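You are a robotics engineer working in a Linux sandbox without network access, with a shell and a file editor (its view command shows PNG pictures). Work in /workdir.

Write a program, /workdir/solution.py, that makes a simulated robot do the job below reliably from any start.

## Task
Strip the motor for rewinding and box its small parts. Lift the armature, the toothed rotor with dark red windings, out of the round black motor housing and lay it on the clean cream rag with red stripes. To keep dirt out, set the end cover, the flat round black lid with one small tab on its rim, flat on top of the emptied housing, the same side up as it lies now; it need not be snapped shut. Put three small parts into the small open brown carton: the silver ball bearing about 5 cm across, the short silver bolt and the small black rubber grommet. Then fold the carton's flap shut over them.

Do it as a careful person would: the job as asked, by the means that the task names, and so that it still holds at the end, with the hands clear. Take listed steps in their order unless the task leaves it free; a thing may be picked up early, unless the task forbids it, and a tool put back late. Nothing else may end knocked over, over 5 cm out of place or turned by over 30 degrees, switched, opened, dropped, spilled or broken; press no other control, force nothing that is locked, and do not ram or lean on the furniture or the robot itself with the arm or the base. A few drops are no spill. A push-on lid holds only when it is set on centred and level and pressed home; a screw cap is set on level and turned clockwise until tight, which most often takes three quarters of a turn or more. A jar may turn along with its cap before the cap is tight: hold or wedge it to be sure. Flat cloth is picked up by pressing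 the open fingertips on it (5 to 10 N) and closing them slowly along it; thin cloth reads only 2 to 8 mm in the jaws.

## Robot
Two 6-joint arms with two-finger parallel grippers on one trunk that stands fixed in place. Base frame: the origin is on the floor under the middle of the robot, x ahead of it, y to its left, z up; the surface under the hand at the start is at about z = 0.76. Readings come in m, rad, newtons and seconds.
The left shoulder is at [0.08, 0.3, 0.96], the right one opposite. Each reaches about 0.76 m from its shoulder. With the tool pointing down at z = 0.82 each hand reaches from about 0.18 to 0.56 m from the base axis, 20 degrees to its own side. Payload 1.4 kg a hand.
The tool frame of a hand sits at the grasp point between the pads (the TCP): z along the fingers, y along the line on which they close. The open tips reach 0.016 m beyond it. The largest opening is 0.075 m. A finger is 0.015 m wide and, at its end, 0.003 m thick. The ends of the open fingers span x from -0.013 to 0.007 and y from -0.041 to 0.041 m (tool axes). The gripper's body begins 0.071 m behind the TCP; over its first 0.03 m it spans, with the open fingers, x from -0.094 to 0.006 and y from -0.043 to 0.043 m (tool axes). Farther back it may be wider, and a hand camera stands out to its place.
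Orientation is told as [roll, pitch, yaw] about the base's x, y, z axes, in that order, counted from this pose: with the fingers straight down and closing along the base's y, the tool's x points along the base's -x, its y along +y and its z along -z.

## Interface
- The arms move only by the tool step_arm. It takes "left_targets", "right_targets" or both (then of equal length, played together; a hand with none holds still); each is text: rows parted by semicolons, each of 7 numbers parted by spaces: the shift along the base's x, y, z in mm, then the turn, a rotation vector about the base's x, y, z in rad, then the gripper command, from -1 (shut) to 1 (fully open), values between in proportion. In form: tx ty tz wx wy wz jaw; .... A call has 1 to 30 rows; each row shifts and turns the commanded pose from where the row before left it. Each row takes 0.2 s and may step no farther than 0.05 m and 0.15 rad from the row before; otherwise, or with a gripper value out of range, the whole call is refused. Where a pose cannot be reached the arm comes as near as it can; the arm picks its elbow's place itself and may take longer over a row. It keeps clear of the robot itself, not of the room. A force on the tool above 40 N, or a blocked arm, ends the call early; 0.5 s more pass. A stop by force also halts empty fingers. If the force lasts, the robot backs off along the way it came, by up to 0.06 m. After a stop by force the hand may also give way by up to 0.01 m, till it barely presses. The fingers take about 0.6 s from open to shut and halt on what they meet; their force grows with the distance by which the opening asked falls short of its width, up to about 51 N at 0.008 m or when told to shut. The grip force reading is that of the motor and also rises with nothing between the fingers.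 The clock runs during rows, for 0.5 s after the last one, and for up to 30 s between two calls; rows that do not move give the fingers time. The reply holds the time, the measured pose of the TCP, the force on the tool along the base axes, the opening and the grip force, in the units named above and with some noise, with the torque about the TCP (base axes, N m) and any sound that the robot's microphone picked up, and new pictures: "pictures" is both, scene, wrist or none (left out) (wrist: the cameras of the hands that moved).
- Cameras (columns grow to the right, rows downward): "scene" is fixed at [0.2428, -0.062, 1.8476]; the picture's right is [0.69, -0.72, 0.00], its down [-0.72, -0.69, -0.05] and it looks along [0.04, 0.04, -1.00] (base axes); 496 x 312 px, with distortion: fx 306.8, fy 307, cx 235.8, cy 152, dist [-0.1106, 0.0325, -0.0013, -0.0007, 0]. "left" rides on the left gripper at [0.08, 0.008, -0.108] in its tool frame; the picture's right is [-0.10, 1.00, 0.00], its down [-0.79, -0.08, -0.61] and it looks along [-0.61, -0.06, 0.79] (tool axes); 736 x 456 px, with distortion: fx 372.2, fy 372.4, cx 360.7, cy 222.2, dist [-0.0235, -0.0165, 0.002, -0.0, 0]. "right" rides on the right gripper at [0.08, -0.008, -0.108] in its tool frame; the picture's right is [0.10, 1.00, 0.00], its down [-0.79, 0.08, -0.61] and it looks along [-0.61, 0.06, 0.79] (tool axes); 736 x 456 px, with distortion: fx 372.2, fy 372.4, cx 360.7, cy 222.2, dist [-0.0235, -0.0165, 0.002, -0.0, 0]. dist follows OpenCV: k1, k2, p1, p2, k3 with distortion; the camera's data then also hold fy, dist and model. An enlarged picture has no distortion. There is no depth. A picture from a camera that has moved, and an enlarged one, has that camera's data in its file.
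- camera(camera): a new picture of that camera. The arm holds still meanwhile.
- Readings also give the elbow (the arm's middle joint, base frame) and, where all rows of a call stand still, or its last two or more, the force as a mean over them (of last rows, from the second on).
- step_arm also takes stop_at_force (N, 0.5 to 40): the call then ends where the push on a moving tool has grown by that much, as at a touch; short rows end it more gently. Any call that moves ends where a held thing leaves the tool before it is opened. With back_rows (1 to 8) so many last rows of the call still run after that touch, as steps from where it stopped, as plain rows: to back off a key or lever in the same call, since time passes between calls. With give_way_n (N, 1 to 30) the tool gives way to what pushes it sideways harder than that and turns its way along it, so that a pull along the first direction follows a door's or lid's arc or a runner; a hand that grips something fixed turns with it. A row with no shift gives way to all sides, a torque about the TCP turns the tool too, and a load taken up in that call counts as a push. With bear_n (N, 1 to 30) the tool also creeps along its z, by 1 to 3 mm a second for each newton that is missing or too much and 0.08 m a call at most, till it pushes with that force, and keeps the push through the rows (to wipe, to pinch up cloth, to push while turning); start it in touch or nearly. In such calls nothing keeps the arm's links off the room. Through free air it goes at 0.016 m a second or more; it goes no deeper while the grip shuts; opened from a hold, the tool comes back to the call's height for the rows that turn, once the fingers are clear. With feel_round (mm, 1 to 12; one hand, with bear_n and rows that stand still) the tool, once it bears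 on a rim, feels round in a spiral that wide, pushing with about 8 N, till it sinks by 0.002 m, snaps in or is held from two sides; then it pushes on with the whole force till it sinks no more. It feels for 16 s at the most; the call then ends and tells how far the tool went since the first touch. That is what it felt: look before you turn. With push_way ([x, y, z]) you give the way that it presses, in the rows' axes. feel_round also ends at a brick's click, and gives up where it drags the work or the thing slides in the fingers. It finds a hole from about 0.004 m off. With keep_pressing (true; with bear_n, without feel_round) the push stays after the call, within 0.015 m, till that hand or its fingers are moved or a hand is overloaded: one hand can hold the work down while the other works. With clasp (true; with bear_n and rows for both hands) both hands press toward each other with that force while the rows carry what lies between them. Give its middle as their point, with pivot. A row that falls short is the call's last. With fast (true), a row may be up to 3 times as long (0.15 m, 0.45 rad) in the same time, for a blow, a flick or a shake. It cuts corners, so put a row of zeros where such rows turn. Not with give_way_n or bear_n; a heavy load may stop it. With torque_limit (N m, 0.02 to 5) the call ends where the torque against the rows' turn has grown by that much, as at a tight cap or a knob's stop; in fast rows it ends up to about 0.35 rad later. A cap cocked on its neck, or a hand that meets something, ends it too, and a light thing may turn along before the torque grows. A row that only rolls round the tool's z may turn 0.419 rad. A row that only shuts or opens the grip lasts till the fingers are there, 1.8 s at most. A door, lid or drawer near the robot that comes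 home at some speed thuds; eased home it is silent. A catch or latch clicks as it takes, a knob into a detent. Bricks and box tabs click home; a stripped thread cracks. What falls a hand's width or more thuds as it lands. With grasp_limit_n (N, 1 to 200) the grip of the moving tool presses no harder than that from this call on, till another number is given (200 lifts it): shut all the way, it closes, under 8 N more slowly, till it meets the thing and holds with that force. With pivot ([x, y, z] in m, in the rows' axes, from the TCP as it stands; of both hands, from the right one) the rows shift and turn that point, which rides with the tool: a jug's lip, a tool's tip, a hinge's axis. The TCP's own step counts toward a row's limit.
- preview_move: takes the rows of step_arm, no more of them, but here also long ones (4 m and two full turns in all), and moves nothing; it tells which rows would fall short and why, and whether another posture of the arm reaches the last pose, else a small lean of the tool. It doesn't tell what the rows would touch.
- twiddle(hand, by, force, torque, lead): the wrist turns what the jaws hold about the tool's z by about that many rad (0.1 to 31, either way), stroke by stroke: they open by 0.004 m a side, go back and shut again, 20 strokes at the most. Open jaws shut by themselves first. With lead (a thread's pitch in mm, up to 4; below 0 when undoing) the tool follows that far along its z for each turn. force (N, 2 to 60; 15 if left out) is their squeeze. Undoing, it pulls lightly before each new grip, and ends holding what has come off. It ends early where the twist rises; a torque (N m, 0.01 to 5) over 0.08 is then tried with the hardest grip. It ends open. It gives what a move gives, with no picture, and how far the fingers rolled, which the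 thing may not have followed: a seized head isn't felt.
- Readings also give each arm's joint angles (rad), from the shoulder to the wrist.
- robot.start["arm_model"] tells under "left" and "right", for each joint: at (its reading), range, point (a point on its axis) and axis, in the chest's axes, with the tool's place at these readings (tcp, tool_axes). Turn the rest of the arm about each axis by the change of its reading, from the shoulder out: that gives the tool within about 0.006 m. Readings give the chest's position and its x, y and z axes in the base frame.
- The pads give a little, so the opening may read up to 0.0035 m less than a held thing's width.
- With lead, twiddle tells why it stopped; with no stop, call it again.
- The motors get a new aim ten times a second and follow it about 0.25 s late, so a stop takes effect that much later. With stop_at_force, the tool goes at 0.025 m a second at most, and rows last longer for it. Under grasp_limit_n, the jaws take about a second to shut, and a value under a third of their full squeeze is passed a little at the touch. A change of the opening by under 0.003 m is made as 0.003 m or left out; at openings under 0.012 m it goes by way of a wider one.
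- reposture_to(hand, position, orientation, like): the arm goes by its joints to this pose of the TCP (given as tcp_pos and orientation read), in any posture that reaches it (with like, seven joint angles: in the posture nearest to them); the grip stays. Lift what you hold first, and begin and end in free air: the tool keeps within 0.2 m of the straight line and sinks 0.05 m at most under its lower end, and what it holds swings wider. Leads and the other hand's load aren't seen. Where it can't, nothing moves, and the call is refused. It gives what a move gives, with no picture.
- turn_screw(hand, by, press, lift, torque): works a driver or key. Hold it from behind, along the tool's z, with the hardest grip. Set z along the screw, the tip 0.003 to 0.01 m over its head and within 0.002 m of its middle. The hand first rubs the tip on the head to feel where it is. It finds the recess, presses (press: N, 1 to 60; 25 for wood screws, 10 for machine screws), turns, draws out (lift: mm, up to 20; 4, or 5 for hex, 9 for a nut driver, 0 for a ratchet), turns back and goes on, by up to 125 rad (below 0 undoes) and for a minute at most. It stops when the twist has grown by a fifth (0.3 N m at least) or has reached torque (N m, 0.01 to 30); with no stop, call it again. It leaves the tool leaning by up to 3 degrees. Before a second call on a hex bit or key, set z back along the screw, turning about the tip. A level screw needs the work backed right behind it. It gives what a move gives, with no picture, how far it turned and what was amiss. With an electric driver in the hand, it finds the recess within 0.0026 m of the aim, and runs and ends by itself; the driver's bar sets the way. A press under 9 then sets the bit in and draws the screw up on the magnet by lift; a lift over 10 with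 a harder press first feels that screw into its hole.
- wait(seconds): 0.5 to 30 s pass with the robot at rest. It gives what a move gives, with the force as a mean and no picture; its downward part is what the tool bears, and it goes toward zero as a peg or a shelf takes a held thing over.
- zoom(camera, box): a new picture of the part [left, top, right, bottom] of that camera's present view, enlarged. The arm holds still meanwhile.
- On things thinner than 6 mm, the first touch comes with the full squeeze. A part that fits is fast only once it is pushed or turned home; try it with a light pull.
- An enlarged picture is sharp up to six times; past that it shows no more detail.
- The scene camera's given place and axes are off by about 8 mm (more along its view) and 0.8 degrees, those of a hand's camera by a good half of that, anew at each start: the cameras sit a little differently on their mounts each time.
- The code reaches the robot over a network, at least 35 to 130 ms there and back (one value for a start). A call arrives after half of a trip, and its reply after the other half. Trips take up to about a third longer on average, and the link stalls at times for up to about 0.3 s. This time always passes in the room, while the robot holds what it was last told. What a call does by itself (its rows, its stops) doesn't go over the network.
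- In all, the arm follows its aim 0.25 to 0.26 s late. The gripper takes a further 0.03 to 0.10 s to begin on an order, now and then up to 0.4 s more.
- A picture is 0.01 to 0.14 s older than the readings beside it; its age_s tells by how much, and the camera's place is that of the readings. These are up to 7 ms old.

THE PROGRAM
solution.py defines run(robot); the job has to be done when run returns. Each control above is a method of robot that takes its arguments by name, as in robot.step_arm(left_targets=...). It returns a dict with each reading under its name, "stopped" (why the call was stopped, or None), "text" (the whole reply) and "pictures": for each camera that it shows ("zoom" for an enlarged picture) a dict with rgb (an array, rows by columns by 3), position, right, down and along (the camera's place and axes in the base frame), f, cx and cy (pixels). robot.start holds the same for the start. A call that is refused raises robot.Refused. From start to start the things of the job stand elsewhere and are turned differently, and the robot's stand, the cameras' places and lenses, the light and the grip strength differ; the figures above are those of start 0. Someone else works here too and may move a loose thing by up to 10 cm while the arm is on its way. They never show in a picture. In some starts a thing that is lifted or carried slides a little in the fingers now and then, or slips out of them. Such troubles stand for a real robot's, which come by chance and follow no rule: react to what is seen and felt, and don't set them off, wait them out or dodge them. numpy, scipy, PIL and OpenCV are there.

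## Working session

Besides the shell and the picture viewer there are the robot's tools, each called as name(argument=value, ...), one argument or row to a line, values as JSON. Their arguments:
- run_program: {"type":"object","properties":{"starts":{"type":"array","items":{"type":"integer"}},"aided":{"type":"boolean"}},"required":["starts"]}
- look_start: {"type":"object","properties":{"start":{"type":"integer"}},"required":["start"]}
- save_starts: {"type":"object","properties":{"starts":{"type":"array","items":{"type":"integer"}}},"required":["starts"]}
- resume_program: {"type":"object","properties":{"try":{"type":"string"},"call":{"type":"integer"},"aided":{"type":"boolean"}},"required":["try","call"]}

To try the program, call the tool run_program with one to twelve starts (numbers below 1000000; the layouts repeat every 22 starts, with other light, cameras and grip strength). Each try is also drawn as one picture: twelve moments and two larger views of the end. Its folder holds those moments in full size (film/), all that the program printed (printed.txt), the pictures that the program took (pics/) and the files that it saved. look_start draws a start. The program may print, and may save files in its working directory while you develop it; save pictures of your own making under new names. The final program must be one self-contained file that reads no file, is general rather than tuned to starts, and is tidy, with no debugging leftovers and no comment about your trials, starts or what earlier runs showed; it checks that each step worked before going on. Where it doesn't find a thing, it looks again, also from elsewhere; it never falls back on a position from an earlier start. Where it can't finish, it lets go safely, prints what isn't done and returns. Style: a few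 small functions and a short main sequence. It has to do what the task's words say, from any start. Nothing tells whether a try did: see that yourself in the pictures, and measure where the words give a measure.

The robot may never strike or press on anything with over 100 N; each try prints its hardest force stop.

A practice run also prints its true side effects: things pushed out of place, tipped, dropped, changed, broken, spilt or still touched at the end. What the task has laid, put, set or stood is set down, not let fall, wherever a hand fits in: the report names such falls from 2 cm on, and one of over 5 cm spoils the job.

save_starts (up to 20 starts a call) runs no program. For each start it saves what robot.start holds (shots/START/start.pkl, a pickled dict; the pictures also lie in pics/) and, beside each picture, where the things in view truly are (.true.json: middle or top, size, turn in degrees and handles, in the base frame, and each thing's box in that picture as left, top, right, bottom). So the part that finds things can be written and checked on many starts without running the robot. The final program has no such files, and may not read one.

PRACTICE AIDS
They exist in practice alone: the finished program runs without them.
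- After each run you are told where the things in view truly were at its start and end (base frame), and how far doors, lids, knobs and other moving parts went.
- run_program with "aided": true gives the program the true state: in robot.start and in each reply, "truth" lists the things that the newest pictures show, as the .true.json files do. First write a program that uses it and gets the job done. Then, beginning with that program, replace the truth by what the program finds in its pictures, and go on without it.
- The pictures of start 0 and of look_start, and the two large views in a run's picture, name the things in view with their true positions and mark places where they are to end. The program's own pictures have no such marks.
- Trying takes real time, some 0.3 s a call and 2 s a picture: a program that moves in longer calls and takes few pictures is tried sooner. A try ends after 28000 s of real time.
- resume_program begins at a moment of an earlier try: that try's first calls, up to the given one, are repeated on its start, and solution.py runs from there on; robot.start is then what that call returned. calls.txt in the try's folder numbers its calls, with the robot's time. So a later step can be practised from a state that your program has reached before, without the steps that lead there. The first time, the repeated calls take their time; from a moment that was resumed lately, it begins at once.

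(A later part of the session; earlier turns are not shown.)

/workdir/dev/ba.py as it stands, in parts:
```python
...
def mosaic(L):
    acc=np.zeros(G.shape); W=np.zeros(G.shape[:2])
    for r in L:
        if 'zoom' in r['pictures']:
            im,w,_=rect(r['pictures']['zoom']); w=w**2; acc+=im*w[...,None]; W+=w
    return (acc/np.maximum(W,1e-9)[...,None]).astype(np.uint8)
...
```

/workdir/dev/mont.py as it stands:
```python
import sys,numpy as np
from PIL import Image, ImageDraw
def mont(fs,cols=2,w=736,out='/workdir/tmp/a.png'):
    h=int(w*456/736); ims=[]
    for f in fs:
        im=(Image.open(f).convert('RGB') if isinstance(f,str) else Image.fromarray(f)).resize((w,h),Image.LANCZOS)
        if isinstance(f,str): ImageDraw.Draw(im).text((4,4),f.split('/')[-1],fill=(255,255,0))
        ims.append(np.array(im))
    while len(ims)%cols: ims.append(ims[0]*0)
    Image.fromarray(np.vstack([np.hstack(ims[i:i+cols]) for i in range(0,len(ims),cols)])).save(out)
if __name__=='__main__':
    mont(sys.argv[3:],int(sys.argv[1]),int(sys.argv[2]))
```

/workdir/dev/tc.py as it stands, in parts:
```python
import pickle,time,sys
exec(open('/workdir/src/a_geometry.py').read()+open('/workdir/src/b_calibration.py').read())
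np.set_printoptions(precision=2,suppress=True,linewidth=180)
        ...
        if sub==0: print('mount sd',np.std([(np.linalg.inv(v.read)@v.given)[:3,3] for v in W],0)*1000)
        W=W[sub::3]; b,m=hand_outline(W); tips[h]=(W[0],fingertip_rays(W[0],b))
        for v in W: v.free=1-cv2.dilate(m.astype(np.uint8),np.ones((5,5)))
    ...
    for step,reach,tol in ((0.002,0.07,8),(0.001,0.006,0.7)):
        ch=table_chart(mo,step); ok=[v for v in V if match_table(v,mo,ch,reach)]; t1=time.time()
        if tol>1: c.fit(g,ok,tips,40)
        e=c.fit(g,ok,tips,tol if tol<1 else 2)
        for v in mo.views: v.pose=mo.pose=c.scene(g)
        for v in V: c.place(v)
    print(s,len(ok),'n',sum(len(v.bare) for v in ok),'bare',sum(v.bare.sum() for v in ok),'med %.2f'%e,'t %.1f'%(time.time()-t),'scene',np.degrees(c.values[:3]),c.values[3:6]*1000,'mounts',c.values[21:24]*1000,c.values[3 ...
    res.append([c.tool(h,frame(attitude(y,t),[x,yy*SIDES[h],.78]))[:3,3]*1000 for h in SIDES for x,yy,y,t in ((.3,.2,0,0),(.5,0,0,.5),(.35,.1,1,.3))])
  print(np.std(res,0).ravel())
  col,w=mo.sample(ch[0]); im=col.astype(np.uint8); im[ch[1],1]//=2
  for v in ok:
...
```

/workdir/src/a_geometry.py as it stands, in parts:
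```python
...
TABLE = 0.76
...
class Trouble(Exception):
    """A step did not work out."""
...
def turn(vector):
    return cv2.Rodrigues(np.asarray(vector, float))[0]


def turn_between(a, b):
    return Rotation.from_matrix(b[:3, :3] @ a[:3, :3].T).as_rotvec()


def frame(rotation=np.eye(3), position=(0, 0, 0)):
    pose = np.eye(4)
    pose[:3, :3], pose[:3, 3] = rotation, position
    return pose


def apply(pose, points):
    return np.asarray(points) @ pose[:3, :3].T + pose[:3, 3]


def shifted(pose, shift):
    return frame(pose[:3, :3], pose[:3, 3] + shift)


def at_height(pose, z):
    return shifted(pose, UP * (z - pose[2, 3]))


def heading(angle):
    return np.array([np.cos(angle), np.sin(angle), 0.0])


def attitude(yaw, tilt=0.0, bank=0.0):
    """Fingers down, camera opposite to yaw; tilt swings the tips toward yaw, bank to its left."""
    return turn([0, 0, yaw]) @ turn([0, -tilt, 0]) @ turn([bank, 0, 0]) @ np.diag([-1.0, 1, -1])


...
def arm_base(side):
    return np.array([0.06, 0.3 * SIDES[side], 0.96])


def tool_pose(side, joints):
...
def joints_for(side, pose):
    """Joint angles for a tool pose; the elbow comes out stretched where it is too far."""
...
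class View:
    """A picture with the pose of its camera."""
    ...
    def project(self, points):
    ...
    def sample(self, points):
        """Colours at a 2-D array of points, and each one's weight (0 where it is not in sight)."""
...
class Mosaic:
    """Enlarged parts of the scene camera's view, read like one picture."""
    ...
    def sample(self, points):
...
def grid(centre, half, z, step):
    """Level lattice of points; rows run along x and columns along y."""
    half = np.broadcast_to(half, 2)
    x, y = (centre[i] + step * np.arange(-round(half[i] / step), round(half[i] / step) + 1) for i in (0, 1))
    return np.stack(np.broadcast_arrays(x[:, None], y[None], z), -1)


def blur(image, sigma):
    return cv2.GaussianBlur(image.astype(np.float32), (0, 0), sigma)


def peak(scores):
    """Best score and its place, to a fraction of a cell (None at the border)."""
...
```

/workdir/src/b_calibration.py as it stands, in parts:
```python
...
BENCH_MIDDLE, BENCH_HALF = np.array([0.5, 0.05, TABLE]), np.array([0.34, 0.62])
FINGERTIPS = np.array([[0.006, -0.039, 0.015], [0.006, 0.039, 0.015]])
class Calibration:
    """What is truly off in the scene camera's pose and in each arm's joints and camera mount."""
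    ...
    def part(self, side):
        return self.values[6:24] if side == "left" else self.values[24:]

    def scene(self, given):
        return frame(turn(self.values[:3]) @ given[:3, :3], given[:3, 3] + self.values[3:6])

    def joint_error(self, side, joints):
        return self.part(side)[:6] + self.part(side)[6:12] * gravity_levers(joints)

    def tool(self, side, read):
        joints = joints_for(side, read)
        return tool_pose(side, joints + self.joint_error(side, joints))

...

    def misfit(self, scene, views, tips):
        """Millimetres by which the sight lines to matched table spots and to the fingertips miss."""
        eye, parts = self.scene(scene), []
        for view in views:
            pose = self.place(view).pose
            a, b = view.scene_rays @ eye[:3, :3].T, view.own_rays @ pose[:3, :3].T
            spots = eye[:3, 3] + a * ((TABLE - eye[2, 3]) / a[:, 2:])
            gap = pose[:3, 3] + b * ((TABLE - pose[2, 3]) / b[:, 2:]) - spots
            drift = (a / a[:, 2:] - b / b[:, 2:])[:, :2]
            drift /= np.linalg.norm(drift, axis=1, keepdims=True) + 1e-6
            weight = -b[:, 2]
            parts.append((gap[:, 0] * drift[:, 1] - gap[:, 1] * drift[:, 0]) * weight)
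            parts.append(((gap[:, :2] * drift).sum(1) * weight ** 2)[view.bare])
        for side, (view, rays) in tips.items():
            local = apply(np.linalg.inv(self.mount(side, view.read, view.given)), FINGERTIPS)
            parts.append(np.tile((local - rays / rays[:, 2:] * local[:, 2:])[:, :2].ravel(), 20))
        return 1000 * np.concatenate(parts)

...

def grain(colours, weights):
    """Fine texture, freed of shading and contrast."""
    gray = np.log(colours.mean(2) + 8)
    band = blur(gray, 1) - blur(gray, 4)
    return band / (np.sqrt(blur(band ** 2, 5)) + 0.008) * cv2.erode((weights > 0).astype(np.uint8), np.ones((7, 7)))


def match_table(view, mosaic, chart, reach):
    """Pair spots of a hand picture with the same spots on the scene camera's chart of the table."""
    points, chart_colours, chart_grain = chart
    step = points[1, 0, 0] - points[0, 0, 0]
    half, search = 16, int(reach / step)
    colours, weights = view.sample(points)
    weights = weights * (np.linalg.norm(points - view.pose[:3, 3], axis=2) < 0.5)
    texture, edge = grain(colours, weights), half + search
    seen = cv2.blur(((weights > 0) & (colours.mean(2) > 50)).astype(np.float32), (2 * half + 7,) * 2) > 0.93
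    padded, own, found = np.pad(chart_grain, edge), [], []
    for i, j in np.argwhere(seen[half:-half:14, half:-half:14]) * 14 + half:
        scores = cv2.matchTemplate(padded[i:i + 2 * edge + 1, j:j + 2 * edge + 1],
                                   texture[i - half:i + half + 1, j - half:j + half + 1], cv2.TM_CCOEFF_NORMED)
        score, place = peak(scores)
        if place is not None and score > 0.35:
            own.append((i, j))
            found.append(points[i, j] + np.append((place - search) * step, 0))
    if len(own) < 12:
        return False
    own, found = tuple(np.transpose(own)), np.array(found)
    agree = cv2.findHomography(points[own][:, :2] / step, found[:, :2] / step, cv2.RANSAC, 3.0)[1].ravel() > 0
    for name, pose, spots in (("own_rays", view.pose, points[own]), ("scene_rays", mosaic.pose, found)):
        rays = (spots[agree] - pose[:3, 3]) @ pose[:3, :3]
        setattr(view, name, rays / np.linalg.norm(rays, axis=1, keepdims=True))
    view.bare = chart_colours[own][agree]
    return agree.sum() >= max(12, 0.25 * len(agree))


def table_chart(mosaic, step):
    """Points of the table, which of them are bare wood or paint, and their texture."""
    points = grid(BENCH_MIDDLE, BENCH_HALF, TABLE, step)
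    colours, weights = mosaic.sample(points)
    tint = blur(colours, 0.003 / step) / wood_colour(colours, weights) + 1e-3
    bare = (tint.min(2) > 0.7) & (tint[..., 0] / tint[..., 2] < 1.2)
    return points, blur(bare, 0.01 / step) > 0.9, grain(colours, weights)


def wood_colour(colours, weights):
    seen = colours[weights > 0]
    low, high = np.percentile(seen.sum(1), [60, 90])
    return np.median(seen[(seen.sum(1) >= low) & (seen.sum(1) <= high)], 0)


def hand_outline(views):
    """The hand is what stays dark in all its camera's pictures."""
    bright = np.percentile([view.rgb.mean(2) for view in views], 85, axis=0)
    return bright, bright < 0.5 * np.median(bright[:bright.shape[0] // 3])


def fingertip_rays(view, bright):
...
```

View /workdir/tmp/a.png

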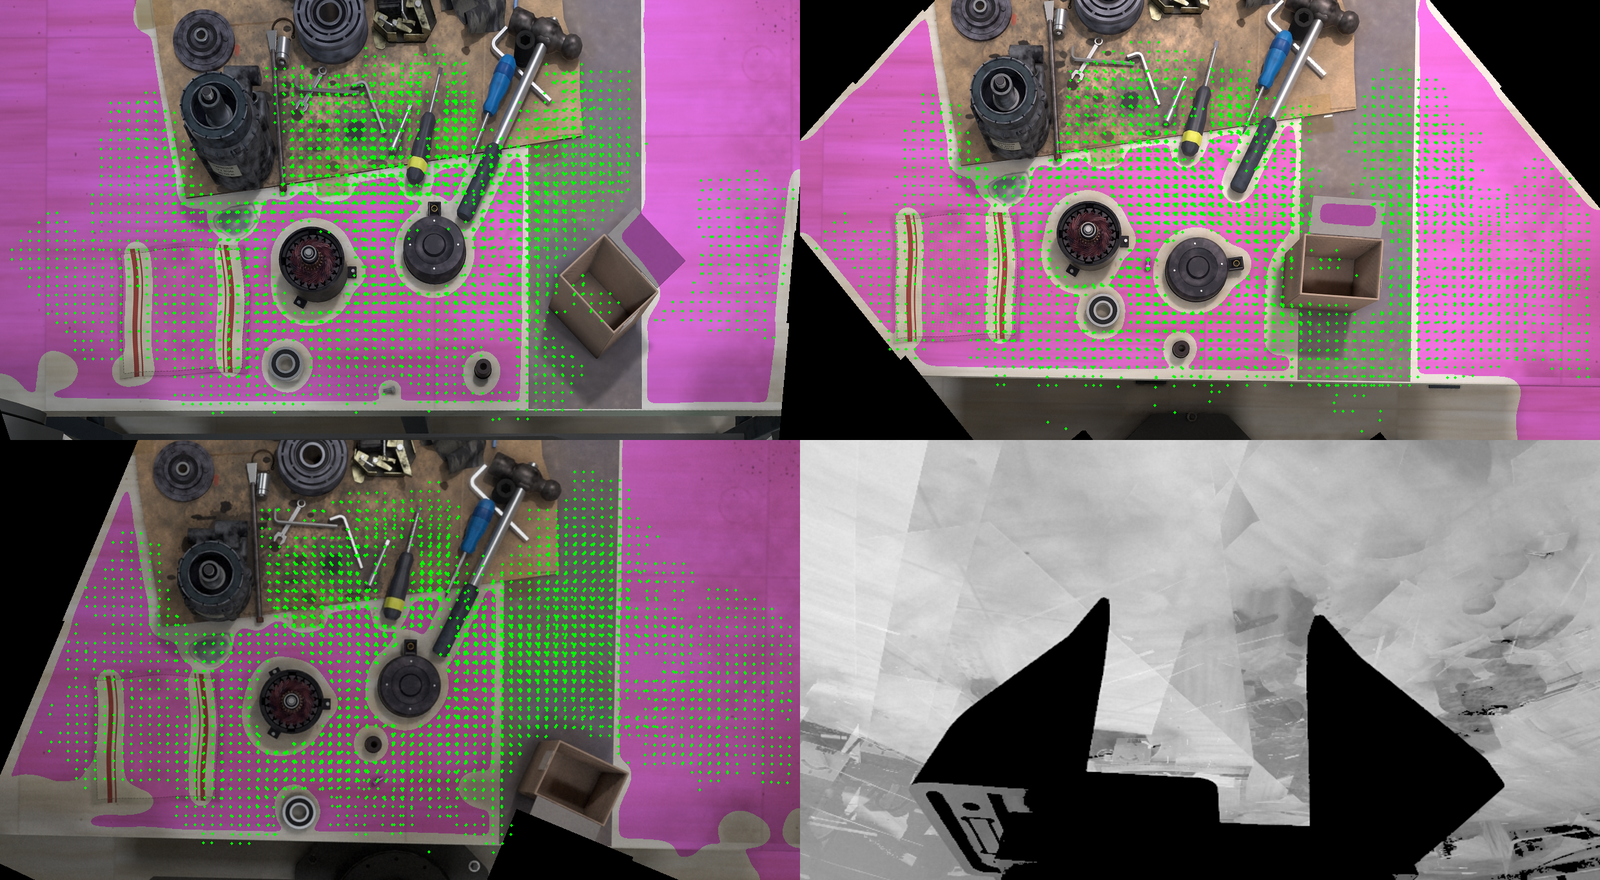

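```bash
cd /workdir; python3 - <<'E'
s=open('src/b_calibration.py').read()
a=s.index("    def misfit("); b=s.index("def grain(")
s=s[:a]+'''    def misfit(self, scene, views):
        """Millimetres by which the hand cameras' sight lines miss the matched spots of the table."""
        eye, parts = self.scene(scene), []
        for view in views:
            rays = view.scene_rays @ eye[:3, :3].T
            spots = eye[:3, 3] + rays * (TABLE - eye[2, 3]) / rays[:, 2:]
            parts.append(sight_gap(apply(np.linalg.inv(self.place(view).pose), spots), view.own_rays))
        return np.concatenate(parts)

    def fit(self, scene, views, tips):
        def residuals(scaled):
            self.values = scaled * self.SPREAD
            misfit = self.misfit(scene, views)
            parts = [scaled, np.sign(misfit) * np.sqrt(np.sqrt(1 + (misfit / 0.8) ** 2) - 1)]
            for side, (view, rays) in tips.items():
                mount = self.mount(side, view.read, view.given)
                parts.append(sight_gap(apply(np.linalg.inv(mount), FINGERTIPS), rays) / 0.2)
            return np.concatenate(parts)
        self.values = least_squares(residuals, self.values / self.SPREAD, max_nfev=40, ftol=1e-4).x * self.SPREAD
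        return np.median(np.abs(self.misfit(scene, views)))


def sight_gap(points, rays):
    return 1000 * (points - rays * points[:, 2:] / rays[:, 2:])[:, :2].ravel()


'''+s[b:]
a=s.index("def match_table("); b=s.index("def wood_colour(")
s=s[:a]+'''def match_table(view, mosaic, chart, reach):
    """Pair a few spots of a hand picture with the same spots on the scene camera's chart of the table."""
    points, bare, chart_grain = chart
    step = points[1, 0, 0] - points[0, 0, 0]
    half, search = 16, int(reach / step)
    colours, weights = view.sample(points)
    weights = weights * (np.linalg.norm(points - view.pose[:3, 3], axis=2) < 0.48)
    texture, edge = grain(colours, weights), half + search
    seen = cv2.blur(((weights > 0) & (colours.mean(2) > 40)).astype(np.float32), (2 * half + 7,) * 2) > 0.93
    padded, own, found = np.pad(chart_grain, edge), [], []
    for i, j in np.argwhere((seen & bare)[half:-half:12, half:-half:12]) * 12 + half:
        scores = cv2.matchTemplate(padded[i:i + 2 * edge + 1, j:j + 2 * edge + 1],
                                   texture[i - half:i + half + 1, j - half:j + half + 1], cv2.TM_CCOEFF_NORMED)
        score, place = peak(scores)
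        if place is not None and score > 0.3:
            own.append(points[i, j, :2] / step)
            found.append(own[-1] + place - search)
    if len(own) < 20:
        return False
    warp, agree = cv2.findHomography(np.array(own), np.array(found), cv2.RANSAC, 1.2)
    if warp is None or agree.sum() < max(20, 0.25 * len(own)):
        return False
    own = np.array(own, np.float32)[agree.ravel() > 0]
    own = cv2.kmeans(own, 8, None, (cv2.TERM_CRITERIA_MAX_ITER, 10, 0), 1, cv2.KMEANS_PP_CENTERS)[2]
    found = cv2.perspectiveTransform(own[None], warp)[0]
    view.own_rays, view.scene_rays = (apply(np.linalg.inv(pose), np.column_stack([spots * step, [TABLE] * 8]))
                                      for pose, spots in ((view.pose, own), (mosaic.pose, found)))
    return True


def table_chart(mosaic, step, bare_only):
    """Points of the table, which of them to match, and their texture."""
    points = grid(BENCH_MIDDLE, BENCH_HALF, TABLE, step)
    colours, weights = mosaic.sample(points)
    tint = blur(colours, 0.002 / step) / wood_colour(colours, weights) + 1e-3
    bare = (tint.min(2) > 0.4) & (tint[..., 0] / tint[..., 2] < 1.17)
    return points, (blur(bare, 0.008 / step) > 0.97) | (not bare_only), grain(colours, weights)


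'''+s[b:]
open('src/b_calibration.py','w').write(s)
s=open('dev/tc.py').read()
s=s.replace("ch=table_chart(mo,step)","ch=table_chart(mo,step,tol<1)").replace("        if tol>1: c.fit(g,ok,tips,40)\n","").replace("c.fit(g,ok,tips,tol if tol<1 else 2)","c.fit(g,ok,tips)").replace("'n',sum(len(v.bare) for v in ok),'bare',sum(v.bare.sum() for v in ok),","")
s=s.replace("        W=W[sub::3]","        if len(sys.argv)>1:\n            M=np.mean([np.linalg.inv(v.read)@v.given for v in W],0); M=frame(Rotation.from_matrix(M[:3,:3]).as_matrix(),M[:3,3])\n            for v in W: v.given=v.pose=v.read@M\n        W=W[sub::3]")
s=s.replace("  col,w=mo","  print('all-view residual',np.median(np.abs(c.misfit(g,ok))))\n  col,w=mo")
open('dev/tc.py','w').write(s)
E
python3 dev/tc.py | grep -v mount.sd;  python3 dev/tc.py avg | grep -v mount.sd
```

```text
3 16 med 0.41 t 7.2 scene [-0.38  0.74 -0.36] [-8.94  1.86 25.56] mounts [ 2.73 -6.2  -0.4 ] [-6.58  3.06  8.28]
3 16 med 0.60 t 7.5 scene [-0.24  0.98 -0.12] [-3.5  -0.38 27.25] mounts [ 2.04 -6.98 -1.03] [-6.1   2.83  8.67]
3 16 med 0.57 t 7.2 scene [-0.48  0.99  0.06] [-3.76  2.09 29.69] mounts [ 3.15 -6.64 -0.64] [-6.94  1.54  8.17]
[0.64 1.03 0.12 1.02 2.44 0.95 0.83 1.04 0.18 0.59 0.46 0.24 0.39 0.77 0.89 0.4  0.55 0.2 ]
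all-view residual 0.567418456910461
6 15 med 0.54 t 6.9 scene [-0.87  0.6  -1.12] [-4.66  7.3  -0.09] mounts [-4.21  1.31  6.79] [-6.15 -0.66  6.71]
6 16 med 0.50 t 7.2 scene [-0.91  0.71 -1.2 ] [-3.76  7.92 -3.06] mounts [-3.93  0.62  5.66] [-5.12 -0.51  6.52]
6 16 med 0.61 t 7.4 scene [-1.4   0.53 -0.84] [-6.16 17.1   1.11] mounts [-3.81  1.58  6.11] [-5.59 -1.29  7.41]
[0.79 0.06 0.38 0.61 0.67 1.24 0.9  0.38 0.62 1.8  0.28 0.92 0.86 1.66 2.47 1.11 0.92 1.1 ]
all-view residual 0.6082891682953826
8 16 med 0.41 t 6.2 scene [-0.48  0.25 -1.71] [ 8.12  3.97 -0.53] mounts [ 0.33 -1.78 -2.96] [-1.64 -6.79 -3.32]
8 16 med 0.47 t 6.5 scene [-0.33  0.12 -1.81] [ 5.3  0.6 -0.7] mounts [-0.72 -1.42 -3.35] [-1.49 -7.12 -3.19]
8 16 med 0.59 t 6.6 scene [-0.51  0.05 -1.42] [3.35 5.23 2.66] mounts [-0.27 -1.61 -3.05] [-2.06 -7.76 -3.68]
[0.63 0.28 0.5  0.75 0.89 1.61 0.85 0.32 0.75 0.57 0.62 0.21 0.96 0.5  1.1  0.3  0.34 0.15]
all-view residual 0.5907897632124598
3 16 med 0.40 t 7.5 scene [-0.35  0.77 -0.29] [-9.38  0.95 26.7 ] mounts [ 2.84 -6.43 -0.4 ] [-6.66  2.78  8.38]
3 16 med 0.62 t 6.8 scene [-0.19  0.93  0.13] [-4.72 -2.55 25.5 ] mounts [ 2.84 -6.7  -1.17] [-6.23  2.73  8.65]
3 16 med 0.56 t 6.4 scene [-0.4   1.02  0.04] [-3.76  0.53 28.15] mounts [ 2.82 -6.24 -0.89] [-6.37  2.16  8.82]
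[0.37 0.86 0.11 0.71 2.17 0.87 0.62 1.04 0.15 0.82 0.68 0.39 0.34 0.42 1.36 0.37 0.55 0.43]
all-view residual 0.5583750978238738
6 16 med 0.58 t 6.7 scene [-0.96  0.77 -1.18] [-1.53  9.44  2.36] mounts [-4.08  0.73  6.24] [-6.25 -1.12  6.56]
6 16 med 0.46 t 7.1 scene [-0.87  0.84 -1.22] [-1.27  7.98 -1.76] mounts [-4.33  1.07  5.54] [-5.1  -0.8   6.88]
6 16 med 0.58 t 7.4 scene [-1.14  0.61 -1.01] [-4.89 12.58  3.45] mounts [-4.4   1.02  5.85] [-5.57 -1.22  7.13]
[0.67 0.31 0.46 0.18 1.2  1.78 0.66 0.72 0.8  1.28 0.5  0.56 1.12 0.28 1.52 0.74 0.61 0.7 ]
all-view residual 0.575440608520196
8 16 med 0.45 t 6.1 scene [-0.44  0.21 -1.62] [ 6.95  3.22 -1.43] mounts [ 0.73 -1.84 -2.62] [-1.97 -6.39 -3.63]
8 16 med 0.55 t 6.4 scene [-0.39  0.11 -1.77] [ 3.69  1.06 -1.56] mounts [ 0.62 -1.24 -3.02] [-1.3  -6.89 -3.25]
8 16 med 0.47 t 6.2 scene [-0.58  0.09 -1.35] [4.13 7.04 3.12] mounts [-0.38 -1.31 -3.33] [-1.9  -7.64 -3.41]
[0.74 0.07 0.59 0.91 0.59 2.04 0.97 0.14 0.89 0.2  0.55 0.42 1.29 1.21 1.69 0.57 0.72 0.44]
all-view residual 0.4676822389820734
```

```bash
cd /workdir; cat > src/c_arms.py <<'E'

# ---------------------------------------------------------------- arms

FULL_OPENING, CRUISE = 0.075, 0.945


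def reachable(side, pose):
    joints = joints_for(side, pose)
    return bool((joints > JOINT_LOW).all() and (joints < JOINT_HIGH).all())


def polar_pose(side, swivel, radius, z, yaw=0.0, tilt=0.0):
    """A pose by its bearing from the shoulder; angles are mirrored for the right arm."""
    swivel, yaw = swivel * SIDES[side], yaw * SIDES[side]
    return at_height(frame(attitude(swivel + yaw, tilt), arm_base(side) + radius * heading(swivel)), z)


def steps_for(a, b, step, angle):
    """Shares of the way from a to b, eased at both ends."""
    count = max(np.linalg.norm(b[:3, 3] - a[:3, 3]) / step, np.linalg.norm(turn_between(a, b)) / angle, 1e-3)
    shares = np.linspace(0, 1, int(np.ceil(1.25 * count)) + 1)[1:]
    return shares - 0.25 * np.sin(2 * np.pi * shares) / (2 * np.pi)


class Arm:
    """One arm, moved by its true (calibrated) pose."""

    def __init__(self, robot, side, calibration):
        self.robot, self.side, self.calibration = robot, side, calibration
        self.reply, self.width = robot.start, FULL_OPENING
        self.aim, self.trim = self.read(), np.zeros(6)
        self.goal = self.pose()
        self.outline = None

    def reading(self, name):
        return self.reply[f"{self.side}_{name}"]

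    def read(self):
        rotation = Rotation.from_euler("xyz", self.reading("orientation")).as_matrix() @ attitude(0)
        return frame(rotation, self.reading("tcp_pos"))

    def pose(self):
        return self.calibration.tool(self.side, self.read())

    def aim_for(self, pose):
        joints = joints_for(self.side, pose)
        read = joints - self.calibration.joint_error(self.side, joints)
        return tool_pose(self.side, joints - self.calibration.joint_error(self.side, read) + self.trim)

    def play(self, aims, **options):
        """Send the rows that lead through these aims; returns why the arm stopped early, if it did."""
        rows = []
        for aim in aims:
            shift, rotation = aim[:3, 3] - self.aim[:3, 3], turn_between(self.aim, aim)
            count = int(max(np.linalg.norm(shift) / 0.049, np.linalg.norm(rotation) / 0.149)) + 1
            numbers = [*shift * 1000 / count, *rotation / count, np.clip(2 * self.width / FULL_OPENING - 1, -1, 1)]
            rows += [" ".join(f"{number:.5f}" for number in numbers)] * count
            self.aim = aim
        for first in range(0, len(rows), 30):
            self.reply = self.robot.step_arm(**{f"{self.side}_targets": ";".join(rows[first:first + 30])}, **options)
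            if self.reply["stopped"]:
                self.aim, self.goal, self.trim = self.read(), self.pose(), np.zeros(6)
                return self.reply["stopped"]
        return None

    def follow(self, poses, **options):
        self.goal = poses[-1]
        return self.play([self.aim_for(pose) for pose in poses], **options)

    def line(self, goal, step=0.015, **options):
        start, shift, rotation = self.goal, goal[:3, 3] - self.goal[:3, 3], turn_between(self.goal, goal)
        return self.follow([frame(turn(share * rotation) @ start[:3, :3], start[:3, 3] + share * shift)
                            for share in steps_for(start, goal, step, 5 * step)], **options)

    def swing(self, goal, step=0.035):
        """Move by the joints, but no lower than the straight way."""
        start, a, b = self.goal, joints_for(self.side, self.goal), joints_for(self.side, goal)
        self.trim = np.zeros(6)
        path = []
        for share in steps_for(start, goal, step, 3.5 * step):
            pose = tool_pose(self.side, a + share * (b - a))
            path.append(at_height(pose, max(pose[2, 3], start[2, 3] + share * (goal[2, 3] - start[2, 3]))))
        return self.follow(path)

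    def settle(self, tolerance=0.001, rounds=6):
        """Trim the aim against sag and friction until the hand is at its goal."""
        for _ in range(rounds):
            pose = self.pose()
            miss = np.linalg.norm(pose[:3, 3] - self.goal[:3, 3])
            dbg(self.side, 'settle', (pose[:3, 3] - self.goal[:3, 3]) * 1000, np.degrees(turn_between(self.goal, pose)), self.trim * 1000)
            if miss < tolerance and np.linalg.norm(turn_between(pose, self.goal)) < 10 * tolerance:
                break
            error = joints_for(self.side, self.goal) - joints_for(self.side, pose)
            self.trim = np.clip(self.trim + error, -0.06, 0.06)
            if self.follow([self.goal]):
                break

    def jaws(self, width, **options):
        self.width = width
        self.play([self.aim] * 3, **options)
        return self.reading("opening")

    def look(self):
        self.play([self.aim], pictures="wrist")
        view = View(self.reply["pictures"][self.side])
        view.side, view.read = self.side, self.read()
        return self.calibration.place(view)

    def park(self):
        self.swing(polar_pose(self.side, 1.4, 0.3, 0.98, tilt=0.1))


def survey(robot, calibration, middle=BENCH_MIDDLE, half=BENCH_HALF, magnify=4):
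    """Enlarged scene pictures that cover a stretch of the table."""
    whole = View(robot.start["pictures"]["scene"])
    whole.pose = calibration.scene(whole.given)
    size = np.array(whole.free.shape[::-1])
    pixels = np.concatenate([whole.project(grid(middle, half, z, 0.01)).reshape(-1, 2) for z in (TABLE, middle[2])])
    pixels = pixels[((pixels > 0) & (pixels < size)).all(1)]
    if not len(pixels):
        return Mosaic([whole])
    tile, low, high = size // magnify, pixels.min(0), pixels.max(0)
    counts = np.ceil((high - low - tile) / (0.85 * tile)).clip(0).astype(int) + 1
    lefts, tops = (np.linspace(low[i], high[i] - tile[i], counts[i]) if counts[i] > 1
                   else [(low[i] + high[i] - tile[i]) / 2] for i in (0, 1))
    views = []
    for corner in (np.clip([left, top], 0, size - tile).astype(int) for left in lefts for top in tops):
        if ((pixels > corner + 0.05 * tile) & (pixels < corner + 0.95 * tile)).all(1).any():
            view = View(robot.zoom(camera="scene", box=[*map(int, corner), *map(int, corner + tile)])["pictures"]["zoom"])
            view.pose = whole.pose
            views.append(view)
    return Mosaic(views or [whole])


SIGHTINGS = [(0.3, 0.30, 0.0, 0.0), (0.0, 0.40, -1.2, 0.1), (-0.7, 0.38, -1.2, 0.1), (-0.8, 0.32, 0.2, 0.3),
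             (-0.6, 0.50, 0.0, 0.4), (-0.3, 0.27, 0.0, 0.0), (-0.4, 0.36, 1.3, 0.2), (-0.2, 0.42, 0.9, 0.1),
             (-0.05, 0.30, -0.5, 0.35)]


def calibrate(robot, arms, calibration):
    """Let each hand camera see the table from several poses and match that to the scene camera's view."""
    for arm in arms:
        arm.line(at_height(arm.goal, 0.96))
        arm.park()
    mosaic, views, tips = survey(robot, calibration), [], {}
    for arm in arms:
        own = []
        for swivel, radius, yaw, tilt in SIGHTINGS:
            arm.swing(polar_pose(arm.side, swivel, radius, 0.95, yaw, tilt))
            own.append(arm.look())
        arm.park()
        bright, arm.outline = hand_outline(own)
        tips[arm.side] = own[0], fingertip_rays(own[0], bright)
        for view in own:
            view.free = 1 - cv2.dilate(arm.outline.astype(np.uint8), np.ones((5, 5)))
        views += own
    for step, reach, bare_only in ((0.002, 0.07, False), (0.001, 0.006, True)):
        chart = table_chart(mosaic, step, bare_only)
        matched = [view for view in views if match_table(view, mosaic, chart, reach)]
        if min(sum(view.side == side for view in matched) for side in SIDES) < 4:
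            raise Trouble("the hand cameras' pictures could not be matched to the table")
        misfit = calibration.fit(mosaic.views[0].given, matched, tips)
        for view in mosaic.views:
            view.pose = mosaic.pose = calibration.scene(view.given)
        for view in views:
            calibration.place(view)
    dbg('calibrated', len(matched), misfit, np.degrees(calibration.part('left')[:12]), np.degrees(calibration.part('right')[:12]), calibration.part('left')[15:] * 1000, calibration.part('right')[15:] * 1000)
    for arm in arms:
        arm.goal = calibration.tool(arm.side, arm.aim)
    return mosaic

E
cat > dev/dbg.py <<'E'

import pickle
np.set_printoptions(precision=2, suppress=True, linewidth=200)
def dbg(*a): print(*a)
def state(arm, tag=''):
    p = arm.pose()
    print(tag, arm.side, 't', arm.reply['clock'], 'pos', p[:3, 3] * 1000, 'err', (p[:3, 3] - arm.goal[:3, 3]) * 1000, np.degrees(turn_between(arm.goal, p)), 'F', arm.reading('force'), 'open', arm.reading('opening'), arm.reading('grip_force'), arm.reply['stopped'], [l for l in arm.reply['text'].split('\n') if 'sound' in l or 'hear' in l])
def truths(robot):
    return {t['name']: t for t in robot.camera(camera='scene')['truth']}
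def show(robot, *names):
    t = truths(robot)
    for n in names: print('   TRUTH', n, {k: v for k, v in t.get(n, {}).items() if k in ('centre', 'yaw', 'tilt', 'now', 'foot_top_z')})
    return t
def zoom_at(arm, X, w=120):
    v = arm.look(); u, y = v.project(np.array(X, float)); h = w * 456 / 736
    u = np.clip(u, w, 736 - w); y = np.clip(y, h, 456 - h)
    arm.robot.zoom(camera=arm.side, box=[int(u - w), int(y - h), int(u + w), int(y + h)])
E
cat > dev/e3.py <<'E'
def down_to(arm, goal, hover=0.02):
    arm.swing(at_height(goal, max(goal[2,3]+0.1, 0.9)))
    arm.line(shifted(goal, UP*hover)); arm.settle(); state(arm,'hover')
    arm.line(goal, 0.006); state(arm,'down')
def run(robot):
    cal = Calibration(); L, R = arms = [Arm(robot, s, cal) for s in SIDES]
    calibrate(robot, arms, cal)
    pickle.dump((cal.values, L.aim, R.aim), open('cal.pkl','wb'))
    T = truths(robot)
    a = np.array(T['motor armature']['centre'])
    R.swing(frame(attitude(1.0, 0.9), [0.36, -0.02, 0.95]))
    L.jaws(0.05)
    g = frame(attitude(0), [a[0], a[1], 0.808+0.016])
    down_to(L, g, 0.03); zoom_at(L, g[:3,3]); zoom_at(R, a+[0,0,0.03], 70)
    L.jaws(0); state(L,'grip')
    for dz in (0.01,0.03,0.07):
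        L.line(shifted(g, UP*dz), 0.005); state(L,'lift'); show(robot,'motor armature','motor housing')
    L.line(shifted(g, UP*0.13)); zoom_at(R, a+[0,0,0.12], 80); zoom_at(R, a, 80)
    rag = np.array(T['clean cream rag']['centre'])
    p = frame(attitude(0), [rag[0], rag[1], g[2,3]-0.002])
    down_to(L, p); show(robot,'motor armature')
    L.line(shifted(p,-UP*0.003)); state(L,'down'); show(robot,'motor armature')
    L.jaws(0.05); show(robot,'motor armature'); L.line(at_height(p,0.93)); show(robot,'motor armature'); zoom_at(L, rag+[0,0,0.03])
    c = T['motor end cover']; d = np.radians(c['yaw']+90); mid = np.array(c['centre'])-0.0115*heading(d)
    L.jaws(0.042)
    g = frame(attitude(d, 0.25), mid+0.061*heading(d)); g = at_height(g, 0.766+0.016)
    print(reachable('left',g), joints_for('left',g))
    down_to(L, g, 0.03); zoom_at(L, g[:3,3]); zoom_at(R, g[:3,3], 90)
    L.jaws(0); state(L,'grip'); show(robot,'motor end cover')
    L.line(shifted(g, UP*0.08), 0.008); state(L,'lift'); show(robot,'motor end cover'); zoom_at(R, mid+[0,0,0.08], 120)
    robot.wait(seconds=5); show(robot,'motor end cover')
    p = shifted(g, np.array([a[0]-mid[0], a[1]-mid[1], 0.046]))
    L.line(shifted(p,UP*0.03)); L.line(shifted(p,UP*0.012)); L.settle(); show(robot,'motor end cover')
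    L.line(shifted(p,-UP*0.001),0.004); state(L,'down'); show(robot,'motor end cover')
    L.jaws(0.04); show(robot,'motor end cover'); L.line(at_height(p,0.93)); show(robot,'motor end cover'); zoom_at(R, a+[0,0,0.02], 80)
    L.park()
    # grommet with the right hand, let go from high
    c = np.array(T['rubber grommet']['centre']); R.jaws(0.045)
    g = frame(attitude(0.9, 0.2), [c[0], c[1], 0.770+0.016]); down_to(R, g, 0.03)
    R.jaws(0, grasp_limit_n=15); state(R,'grip'); R.line(at_height(g,0.94))
    k = T['small open carton']; c=np.array(k['centre'])
    R.swing(frame(attitude(np.radians(k['yaw']),0.35),[c[0],c[1],0.94])); R.line(at_height(R.goal,0.86)); R.settle(); R.jaws(0.034); state(R,'drop'); R.line(at_height(R.goal,0.95))
    show(robot,'rubber grommet'); R.park(); print(' '*1200)
E
cat > dev/mk.sh <<'E'
#!/bin/bash
cd /workdir; cat src/a_*.py src/b_*.py src/c_*.py dev/dbg.py "$@" > solution.py; python3 -c "import ast;ast.parse(open('solution.py').read())"
E
chmod +x dev/mk.sh; dev/mk.sh dev/e3.py
```

```text
(no output)
```

run_program(
  starts=[0],
  aided=true,
)

```text
start 0: the program ran to its end; ended at 215 s after 153 calls; force stops 0; side effects: none; picture: runs/009_start0/film.png
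truly, at the start (base frame, m): motor armature middle [0.43, 0.23, 0.797], turned -90.0 degrees; clean cream rag middle [0.373, 0.438, 0.761], its own corners [[0.266, 0.535, 0.761], [0.275, 0.338, 0.761], [0.473, 0.345, 0.762], [0.465, 0.542, 0.761]], 100% lying open; motor end cover middle [0.471, 0.05, 0.774], turned -90.0 degrees; motor housing middle [0.43, 0.224, 0.783], turned -90.0 degrees; old bearing middle [0.323, 0.235, 0.767], turned 167.0 degrees; small open carton middle [0.336, -0.17, 0.817], turned 10.0 degrees; rubber grommet middle [0.238, 0.114, 0.771], turned -132.0 degrees; short bolt middle [0.324, 0.165, 0.764], turned -77.0 degrees; carton flap middle [0.325, -0.104, 0.881], turned to 11.7 degrees (shut 180.0, open 0.0); air-con compressor middle [0.622, 0.345, 0.833], turned -90.0 degrees; small pry bar middle [0.675, 0.291, 0.767], turned 4.0 degrees; grey screwdriver middle [0.648, 0.061, 0.776], turned -13.0 degrees; extension bar middle [0.648, 0.101, 0.768], turned -22.0 degrees; small spanner middle [0.71, 0.238, 0.765], turned -30.0 degrees; small hex key middle [0.715, 0.215, 0.766], turned -92.0 degrees; medium hex key middle [0.679, 0.151, 0.766], turned -160.0 degrees
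truly, at the end (base frame, m): motor armature middle [0.427, 0.233, 0.797], turned -89.0 degrees; clean cream rag middle [0.373, 0.438, 0.761], its own corners [[0.266, 0.535, 0.761], [0.275, 0.338, 0.761], [0.473, 0.345, 0.762], [0.465, 0.542, 0.761]], 100% lying open; motor end cover middle [0.467, 0.058, 0.774], turned -79.0 degrees; motor housing middle [0.427, 0.227, 0.783], turned -89.0 degrees; old bearing middle [0.323, 0.235, 0.767], turned 167.0 degrees; small open carton middle [0.336, -0.17, 0.817], turned 10.0 degrees; rubber grommet middle [0.237, 0.101, 0.771], turned -176.0 degrees; carton flap middle [0.325, -0.104, 0.881], turned to 11.7 degrees (shut 180.0, open 0.0); vice jaw middle [0.38, -0.718, 0.83], slid to -0.0 (shut 0.0, open 0.08); vice screw bar middle [0.38, -0.793, 0.806], turned to -0.0 degrees (shut 0.0, open 200.0); six-hundred-millimetre wiper pack middle [0.131, 1.006, 1.07], turned 0.0 degrees; six-hundred-millimetre wiper pack middle [0.213, 1.002, 1.07], turned 0.0 degrees; six-hundred-millimetre wiper pack middle [-0.033, 1.006, 1.07], turned 0.0 degrees
truly, parts that move: carton flap turns from 180 (shut) to 0 (open) degrees: 11.7 at the start, 11.7 to 11.7 on the way, 11.7 at the end; vice jaw slides from 0 (shut) to 80 (open) mm: -0 at the start, -0 to -0 on the way, -0 at the end; vice screw bar turns from 0 (shut) to 200 (open) degrees: -0 at the start, -0 to -0 on the way, -0 at the end; compressor shaft turns from 0 (shut) to 360 (open) degrees: -0 at the start, -0 to -0 on the way, -0 at the end; compressor pulley seat turns from 0 (shut) to 360 (open) degrees: 0 at the start, 0 to 0 on the way, 0 at the end
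d cover {'centre': [0.467, 0.058, 0.774], 'yaw': -79.0, 'tilt': 0, 'foot_top_z': [0.76, 0.789]}
   TRUTH motor end cover {'centre': [0.467, 0.058, 0.774], 'yaw': -79.0, 'tilt': 0, 'foot_top_z': [0.76, 0.789]}
   TRUTH motor end cover {'centre': [0.467, 0.058, 0.774], 'yaw': -79.0, 'tilt': 0, 'foot_top_z': [0.76, 0.789]}
right settle [-0.26  2.17  4.51] [ 0.43  0.21 -0.42] [0. 0. 0. 0. 0. 0.]
right settle [ 0.03 -0.15 -0.61] [ 0.05 -0.2  -0.41] [  0.08   3.95  11.66 -10.55  -4.76  -8.36]
hover right t 193.2 pos [238.03 113.85 815.39] err [ 0.03 -0.15 -0.61] [ 0.05 -0.2  -0.41] F [-2.9, -4.0, 2.2] open 0.0451 0.0 None []
down right t 195.2 pos [237.64 114.5  786.09] err [-0.36  0.5   0.09] [ 0.06 -0.2  -0.3 ] F [-0.1, -0.2, 2.7] open 0.0451 0.1 None []
grip right t 198.8 pos [237.74 114.52 783.13] err [-0.26  0.52 -2.87] [-0.02 -0.09 -0.02] F [0.7, 0.3, 1.0] open 0.0 0.1 None []
right settle [0.12 2.1  0.99] [ 0.55  0.08 -0.26] [0. 0. 0. 0. 0. 0.]
right settle [ 0.67  0.31 -0.11] [-0.03  0.15 -0.25] [-1.15  0.47  3.65 -1.89 -6.76 -8.46]
drop right t 208.9 pos [ 336.88 -169.92  859.48] err [ 0.88  0.08 -0.52] [-0.18 -0.09 -0.3 ] F [-0.5, 0.2, 2.0] open 0.034 0.1 None []
   TRUTH rubber grommet {'centre': [0.237, 0.101, 0.771], 'yaw': -176.0, 'tilt': 0, 'foot_top_z': [0.76, 0.782]}
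```

```bash
cd /workdir/runs; d=$(ls -d */ | tail -1); cd $d; cut -c1-230 printed.txt; cd pics; python3 /workdir/dev/mont.py 3 600 $(ls *zoom.png | tail -9)
```

```text
calibrated 18 0.5540504955593695 [-1.19 -0.91  0.47  0.91 -0.07  1.2   0.    0.39  0.44  0.28 -0.07 -0.  ] [-0.59 -0.8   0.24  3.95 -1.91 -4.61 -0.    0.74  0.48  1.37  0.09 -0.  ] [-2.   -0.88 -3.29] [3.29 6.03 3.34]
left settle [ 1.17 -0.99  6.49] [-0.54 -0.84 -0.23] [0. 0. 0. 0. 0. 0.]
left settle [-1.72  0.16 -2.53] [-0.11  0.54  0.01] [-0.47 17.94 -0.21 -1.8   6.89 -4.44]
left settle [-1.41  0.46 -1.83] [ 0.12  0.43 -0.11] [-1.51 12.68 -3.74 -1.95 10.28 -5.36]
left settle [-0.93  0.25 -1.75] [0.13 0.31 0.24] [-1.47  8.48 -5.79 -3.44  9.38 -7.2 ]
left settle [ 1.83 -0.31 -1.2 ] [ 0.03 -0.26  0.18] [-1.58  4.5  -7.44 -3.6   8.03 -3.19]
left settle [ 0.15 -0.07 -1.97] [0.14 0.03 0.18] [-1.4   0.21 -4.49  2.05  6.76  0.07]
hover left t 113.6 pos [429.07 230.35 852.45] err [-0.93  0.35 -1.55] [0.13 0.26 0.01] F [-1.4, 0.6, -1.1] open 0.05 0.1 None []
down left t 115.6 pos [431.95 230.09 831.92] err [1.95 0.09 7.92] [-0.07 -0.95  0.  ] F [3.2, -0.3, 2.5] open 0.05 0.0 None []
grip left t 119.0 pos [432.18 226.71 831.4 ] err [ 2.18 -3.29  7.4 ] [-0.82 -0.96 -0.12] F [-2.9, 0.5, 0.8] open 0.0257 51.2 None []
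lift left t 120.1 pos [430.69 227.03 832.12] err [ 0.69 -2.97 -1.88] [-0.88 -0.68 -0.12] F [-3.6, 0.8, -4.1] open 0.0255 51.1 None []
   TRUTH motor armature {'centre': [0.43, 0.232, 0.797], 'yaw': -89.0, 'tilt': 1, 'foot_top_z': [0.763, 0.831]}
   TRUTH motor housing {'centre': [0.43, 0.226, 0.783], 'yaw': -90.0, 'tilt': 0, 'foot_top_z': [0.76, 0.806]}
lift left t 121.9 pos [429.25 228.56 847.17] err [0. 0. 0.] [0. 0. 0.] F [3.4, -0.1, -0.4] open 0.0 38.9 stopped in row 5 (left hand): the held thing left the tool; the commanded pose is now the measured one []
   TRUTH motor armature {'centre': [0.426, 0.233, 0.797], 'yaw': -89.0, 'tilt': 2, 'foot_top_z': [0.763, 0.831]}
   TRUTH motor housing {'centre': [0.427, 0.227, 0.783], 'yaw': -89.0, 'tilt': 0, 'foot_top_z': [0.76, 0.806]}
lift left t 125.0 pos [428.47 228.87 886.91] err [-1.53 -1.13 -7.09] [-0.06  1.17  0.01] F [-0.4, 0.2, -1.6] open 0.0 39.3 None []
   TRUTH motor armature {'centre': [0.427, 0.233, 0.797], 'yaw': -89.0, 'tilt': 0, 'foot_top_z': [0.764, 0.83]}
   TRUTH motor housing {'centre': [0.427, 0.227, 0.783], 'yaw': -89.0, 'tilt': 0, 'foot_top_z': [0.76, 0.806]}
left settle [2.48 1.29 4.43] [ 0.64 -0.64  0.13] [0. 0. 0. 0. 0. 0.]
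left settle [-0.28 -0.23 -0.87] [-0.13  0.13 -0.22] [ 1.7   9.95  5.59 -1.07 -6.35  3.96]
hover left t 133.4 pos [372.72 437.77 841.13] err [-0.28 -0.23 -0.87] [-0.13  0.13 -0.22] F [-1.9, -1.1, 0.9] open 0.0 39.5 None []
down left t 135.0 pos [372.4  437.71 822.66] err [-0.6  -0.29  0.66] [-0.13  0.35 -0.22] F [-1.0, -0.9, 1.2] open 0.0 39.0 None []
   TRUTH motor armature {'centre': [0.427, 0.233, 0.797], 'yaw': -89.0, 'tilt': 0, 'foot_top_z': [0.764, 0.83]}
down left t 135.9 pos [372.23 437.91 818.1 ] err [-0.77 -0.09 -0.9 ] [-0.24  0.41 -0.11] F [3.8, 1.2, 0.5] open 0.0 39.5 None []
   TRUTH motor armature {'centre': [0.427, 0.233, 0.797], 'yaw': -89.0, 'tilt': 0, 'foot_top_z': [0.764, 0.83]}
   TRUTH motor armature {'centre': [0.427, 0.233, 0.797], 'yaw': -89.0, 'tilt': 0, 'foot_top_z': [0.764, 0.83]}
   TRUTH motor armature {'centre': [0.427, 0.233, 0.797], 'yaw': -89.0, 'tilt': 0, 'foot_top_z': [0.764, 0.83]}
True [-0.5   1.15  0.83  0.94  0.12 -0.48]
left settle [ 0.16 -0.45  2.65] [-0.43 -0.03 -0.42] [0. 0. 0. 0. 0. 0.]
left settle [ 0.66 -0.15  2.54] [-0.19 -0.26 -0.25] [-1.44  6.49 -2.42  0.76  8.05 -7.18]
left settle [ 0.29 -0.76  0.9 ] [0.03 0.14 0.44] [ -2.06  13.41  -6.15   3.69   9.99 -11.88]
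left settle [-0.1   0.45 -3.78] [0.3  0.15 0.46] [ -1.29   4.17  15.61 -12.22   8.84  -3.4 ]
left settle [-0.59  1.36 -5.26] [0.29 0.32 0.17] [ -0.85  -4.98  18.73 -11.87   3.64   4.09]
left settle [-1.39  0.68 -4.25] [0.35 0.44 0.01] [ -1.99 -12.93  13.7   -6.4    1.44   5.48]
hover left t 153.2 pos [519.52  50.87 810.94] err [-0.98  0.87 -1.06] [0.35 0.32 0.01] F [-2.2, 2.0, -1.9] open 0.0425 0.0 None []
down left t 155.2 pos [523.    49.63 790.22] err [ 2.5  -0.37  8.22] [-0.29 -0.78 -0.17] F [8.0, -4.1, -0.1] open 0.0425 0.1 None []
grip left t 158.5 pos [523.67  48.23 788.78] err [ 3.17 -1.77  6.78] [-0.5  -1.07 -0.18] F [5.2, -3.8, -0.1] open 0.0 39.4 None []
   TRUTH motor end cover {'centre': [0.47, 0.057, 0.774], 'yaw': -80.0, 'tilt': 0, 'foot_top_z': [0.76, 0.789]}
lift left t 161.8 pos [523.34  48.5  875.2 ] err [ 2.84 -1.5  13.2 ] [-0.82 -1.64 -0.28] F [-7.6, 3.8, -1.0] open 0.0 38.8 None []
   TRUTH motor end cover {'centre': [0.467, 0.058, 0.774], 'yaw': -79.0, 'tilt': 0, 'foot_top_z': [0.76, 0.789]}
   TRUTH motor end cover {'centre': [0.467, 0.058, 0.774], 'yaw': -79.0, 'tilt': 0, 'foot_top_z': [0.76, 0.789]}
left settle [ 2.09 -1.14  9.02] [ 0.08 -1.29 -0.42] [ -1.32 -21.35  13.71  -7.61  -0.4    6.01]
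left settle [-1.15 -0.29  0.1 ] [ 0.17  0.02 -0.16] [ 2.44  1.68 11.27 -5.92 -4.32  1.25]
left settle [-1.43  0.11 -1.07] [ 0.16  0.19 -0.04] [ 4.63  5.25  5.76 -4.67 -6.91 -0.02]
left settle [ 0.47  0.46 -0.5 ] [ 0.17 -0.04  0.01] [ 5.81  5.9   0.4  -3.62 -9.23 -0.18]
   TRUTH motor end cover {'centre': [0.467, 0.058, 0.774], 'yaw': -79.0, 'tilt': 0, 'foot_top_z': [0.76, 0.789]}
down left t 177.2 pos [494.08 230.3  830.8 ] err [3.08 0.3  3.8 ] [ 0.07 -0.44  0.04] F [0.8, 0.0, 1.5] open 0.0 39.4 None []
   TRUTH motor end cover {'centre': [0.467, 0.058, 0.774], 'yaw': -79.0, 'tilt': 0, 'foot_top_z': [0.76, 0.789]}
   TRUTH motor end cover {'centre': [0.467, 0.058, 0.774], 'yaw': -79.0, 'tilt': 0, 'foot_top_z': [0.76, 0.789]}
   TRUTH motor end cover {'centre': [0.467, 0.058, 0.774], 'yaw': -79.0, 'tilt': 0, 'foot_top_z': [0.76, 0.789]}
right settle [-0.26  2.17  4.51] [ 0.43  0.21 -0.42] [0. 0. 0. 0. 0. 0.]
right settle [ 0.03 -0.15 -0.61] [ 0.05 -0.2  -0.41] [  0.08   3.95  11.66 -10.55  -4.76  -8.36]
hover right t 193.2 pos [238.03 113.85 815.39] err [ 0.03 -0.15 -0.61] [ 0.05 -0.2  -0.41] F [-2.9, -4.0, 2.2] open 0.0451 0.0 None []
down right t 195.2 pos [237.64 114.5  786.09] err [-0.36  0.5   0.09] [ 0.06 -0.2  -0.3 ] F [-0.1, -0.2, 2.7] open 0.0451 0.1 None []
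grip right t 198.8 pos [237.74 114.52 783.13] err [-0.26  0.52 -2.87] [-0.02 -0.09 -0.02] F [0.7, 0.3, 1.0] open 0.0 0.1 None []
right settle [0.12 2.1  0.99] [ 0.55  0.08 -0.26] [0. 0. 0. 0. 0. 0.]
right settle [ 0.67  0.31 -0.11] [-0.03  0.15 -0.25] [-1.15  0.47  3.65 -1.89 -6.76 -8.46]
drop right t 208.9 pos [ 336.88 -169.92  859.48] err [ 0.88  0.08 -0.52] [-0.18 -0.09 -0.3 ] F [-0.5, 0.2, 2.0] open 0.034 0.1 None []
   TRUTH rubber grommet {'centre': [0.237, 0.101, 0.771], 'yaw': -176.0, 'tilt': 0, 'foot_top_z': [0.76, 0.782]}
                                                                                                                                                                                                                                      
```

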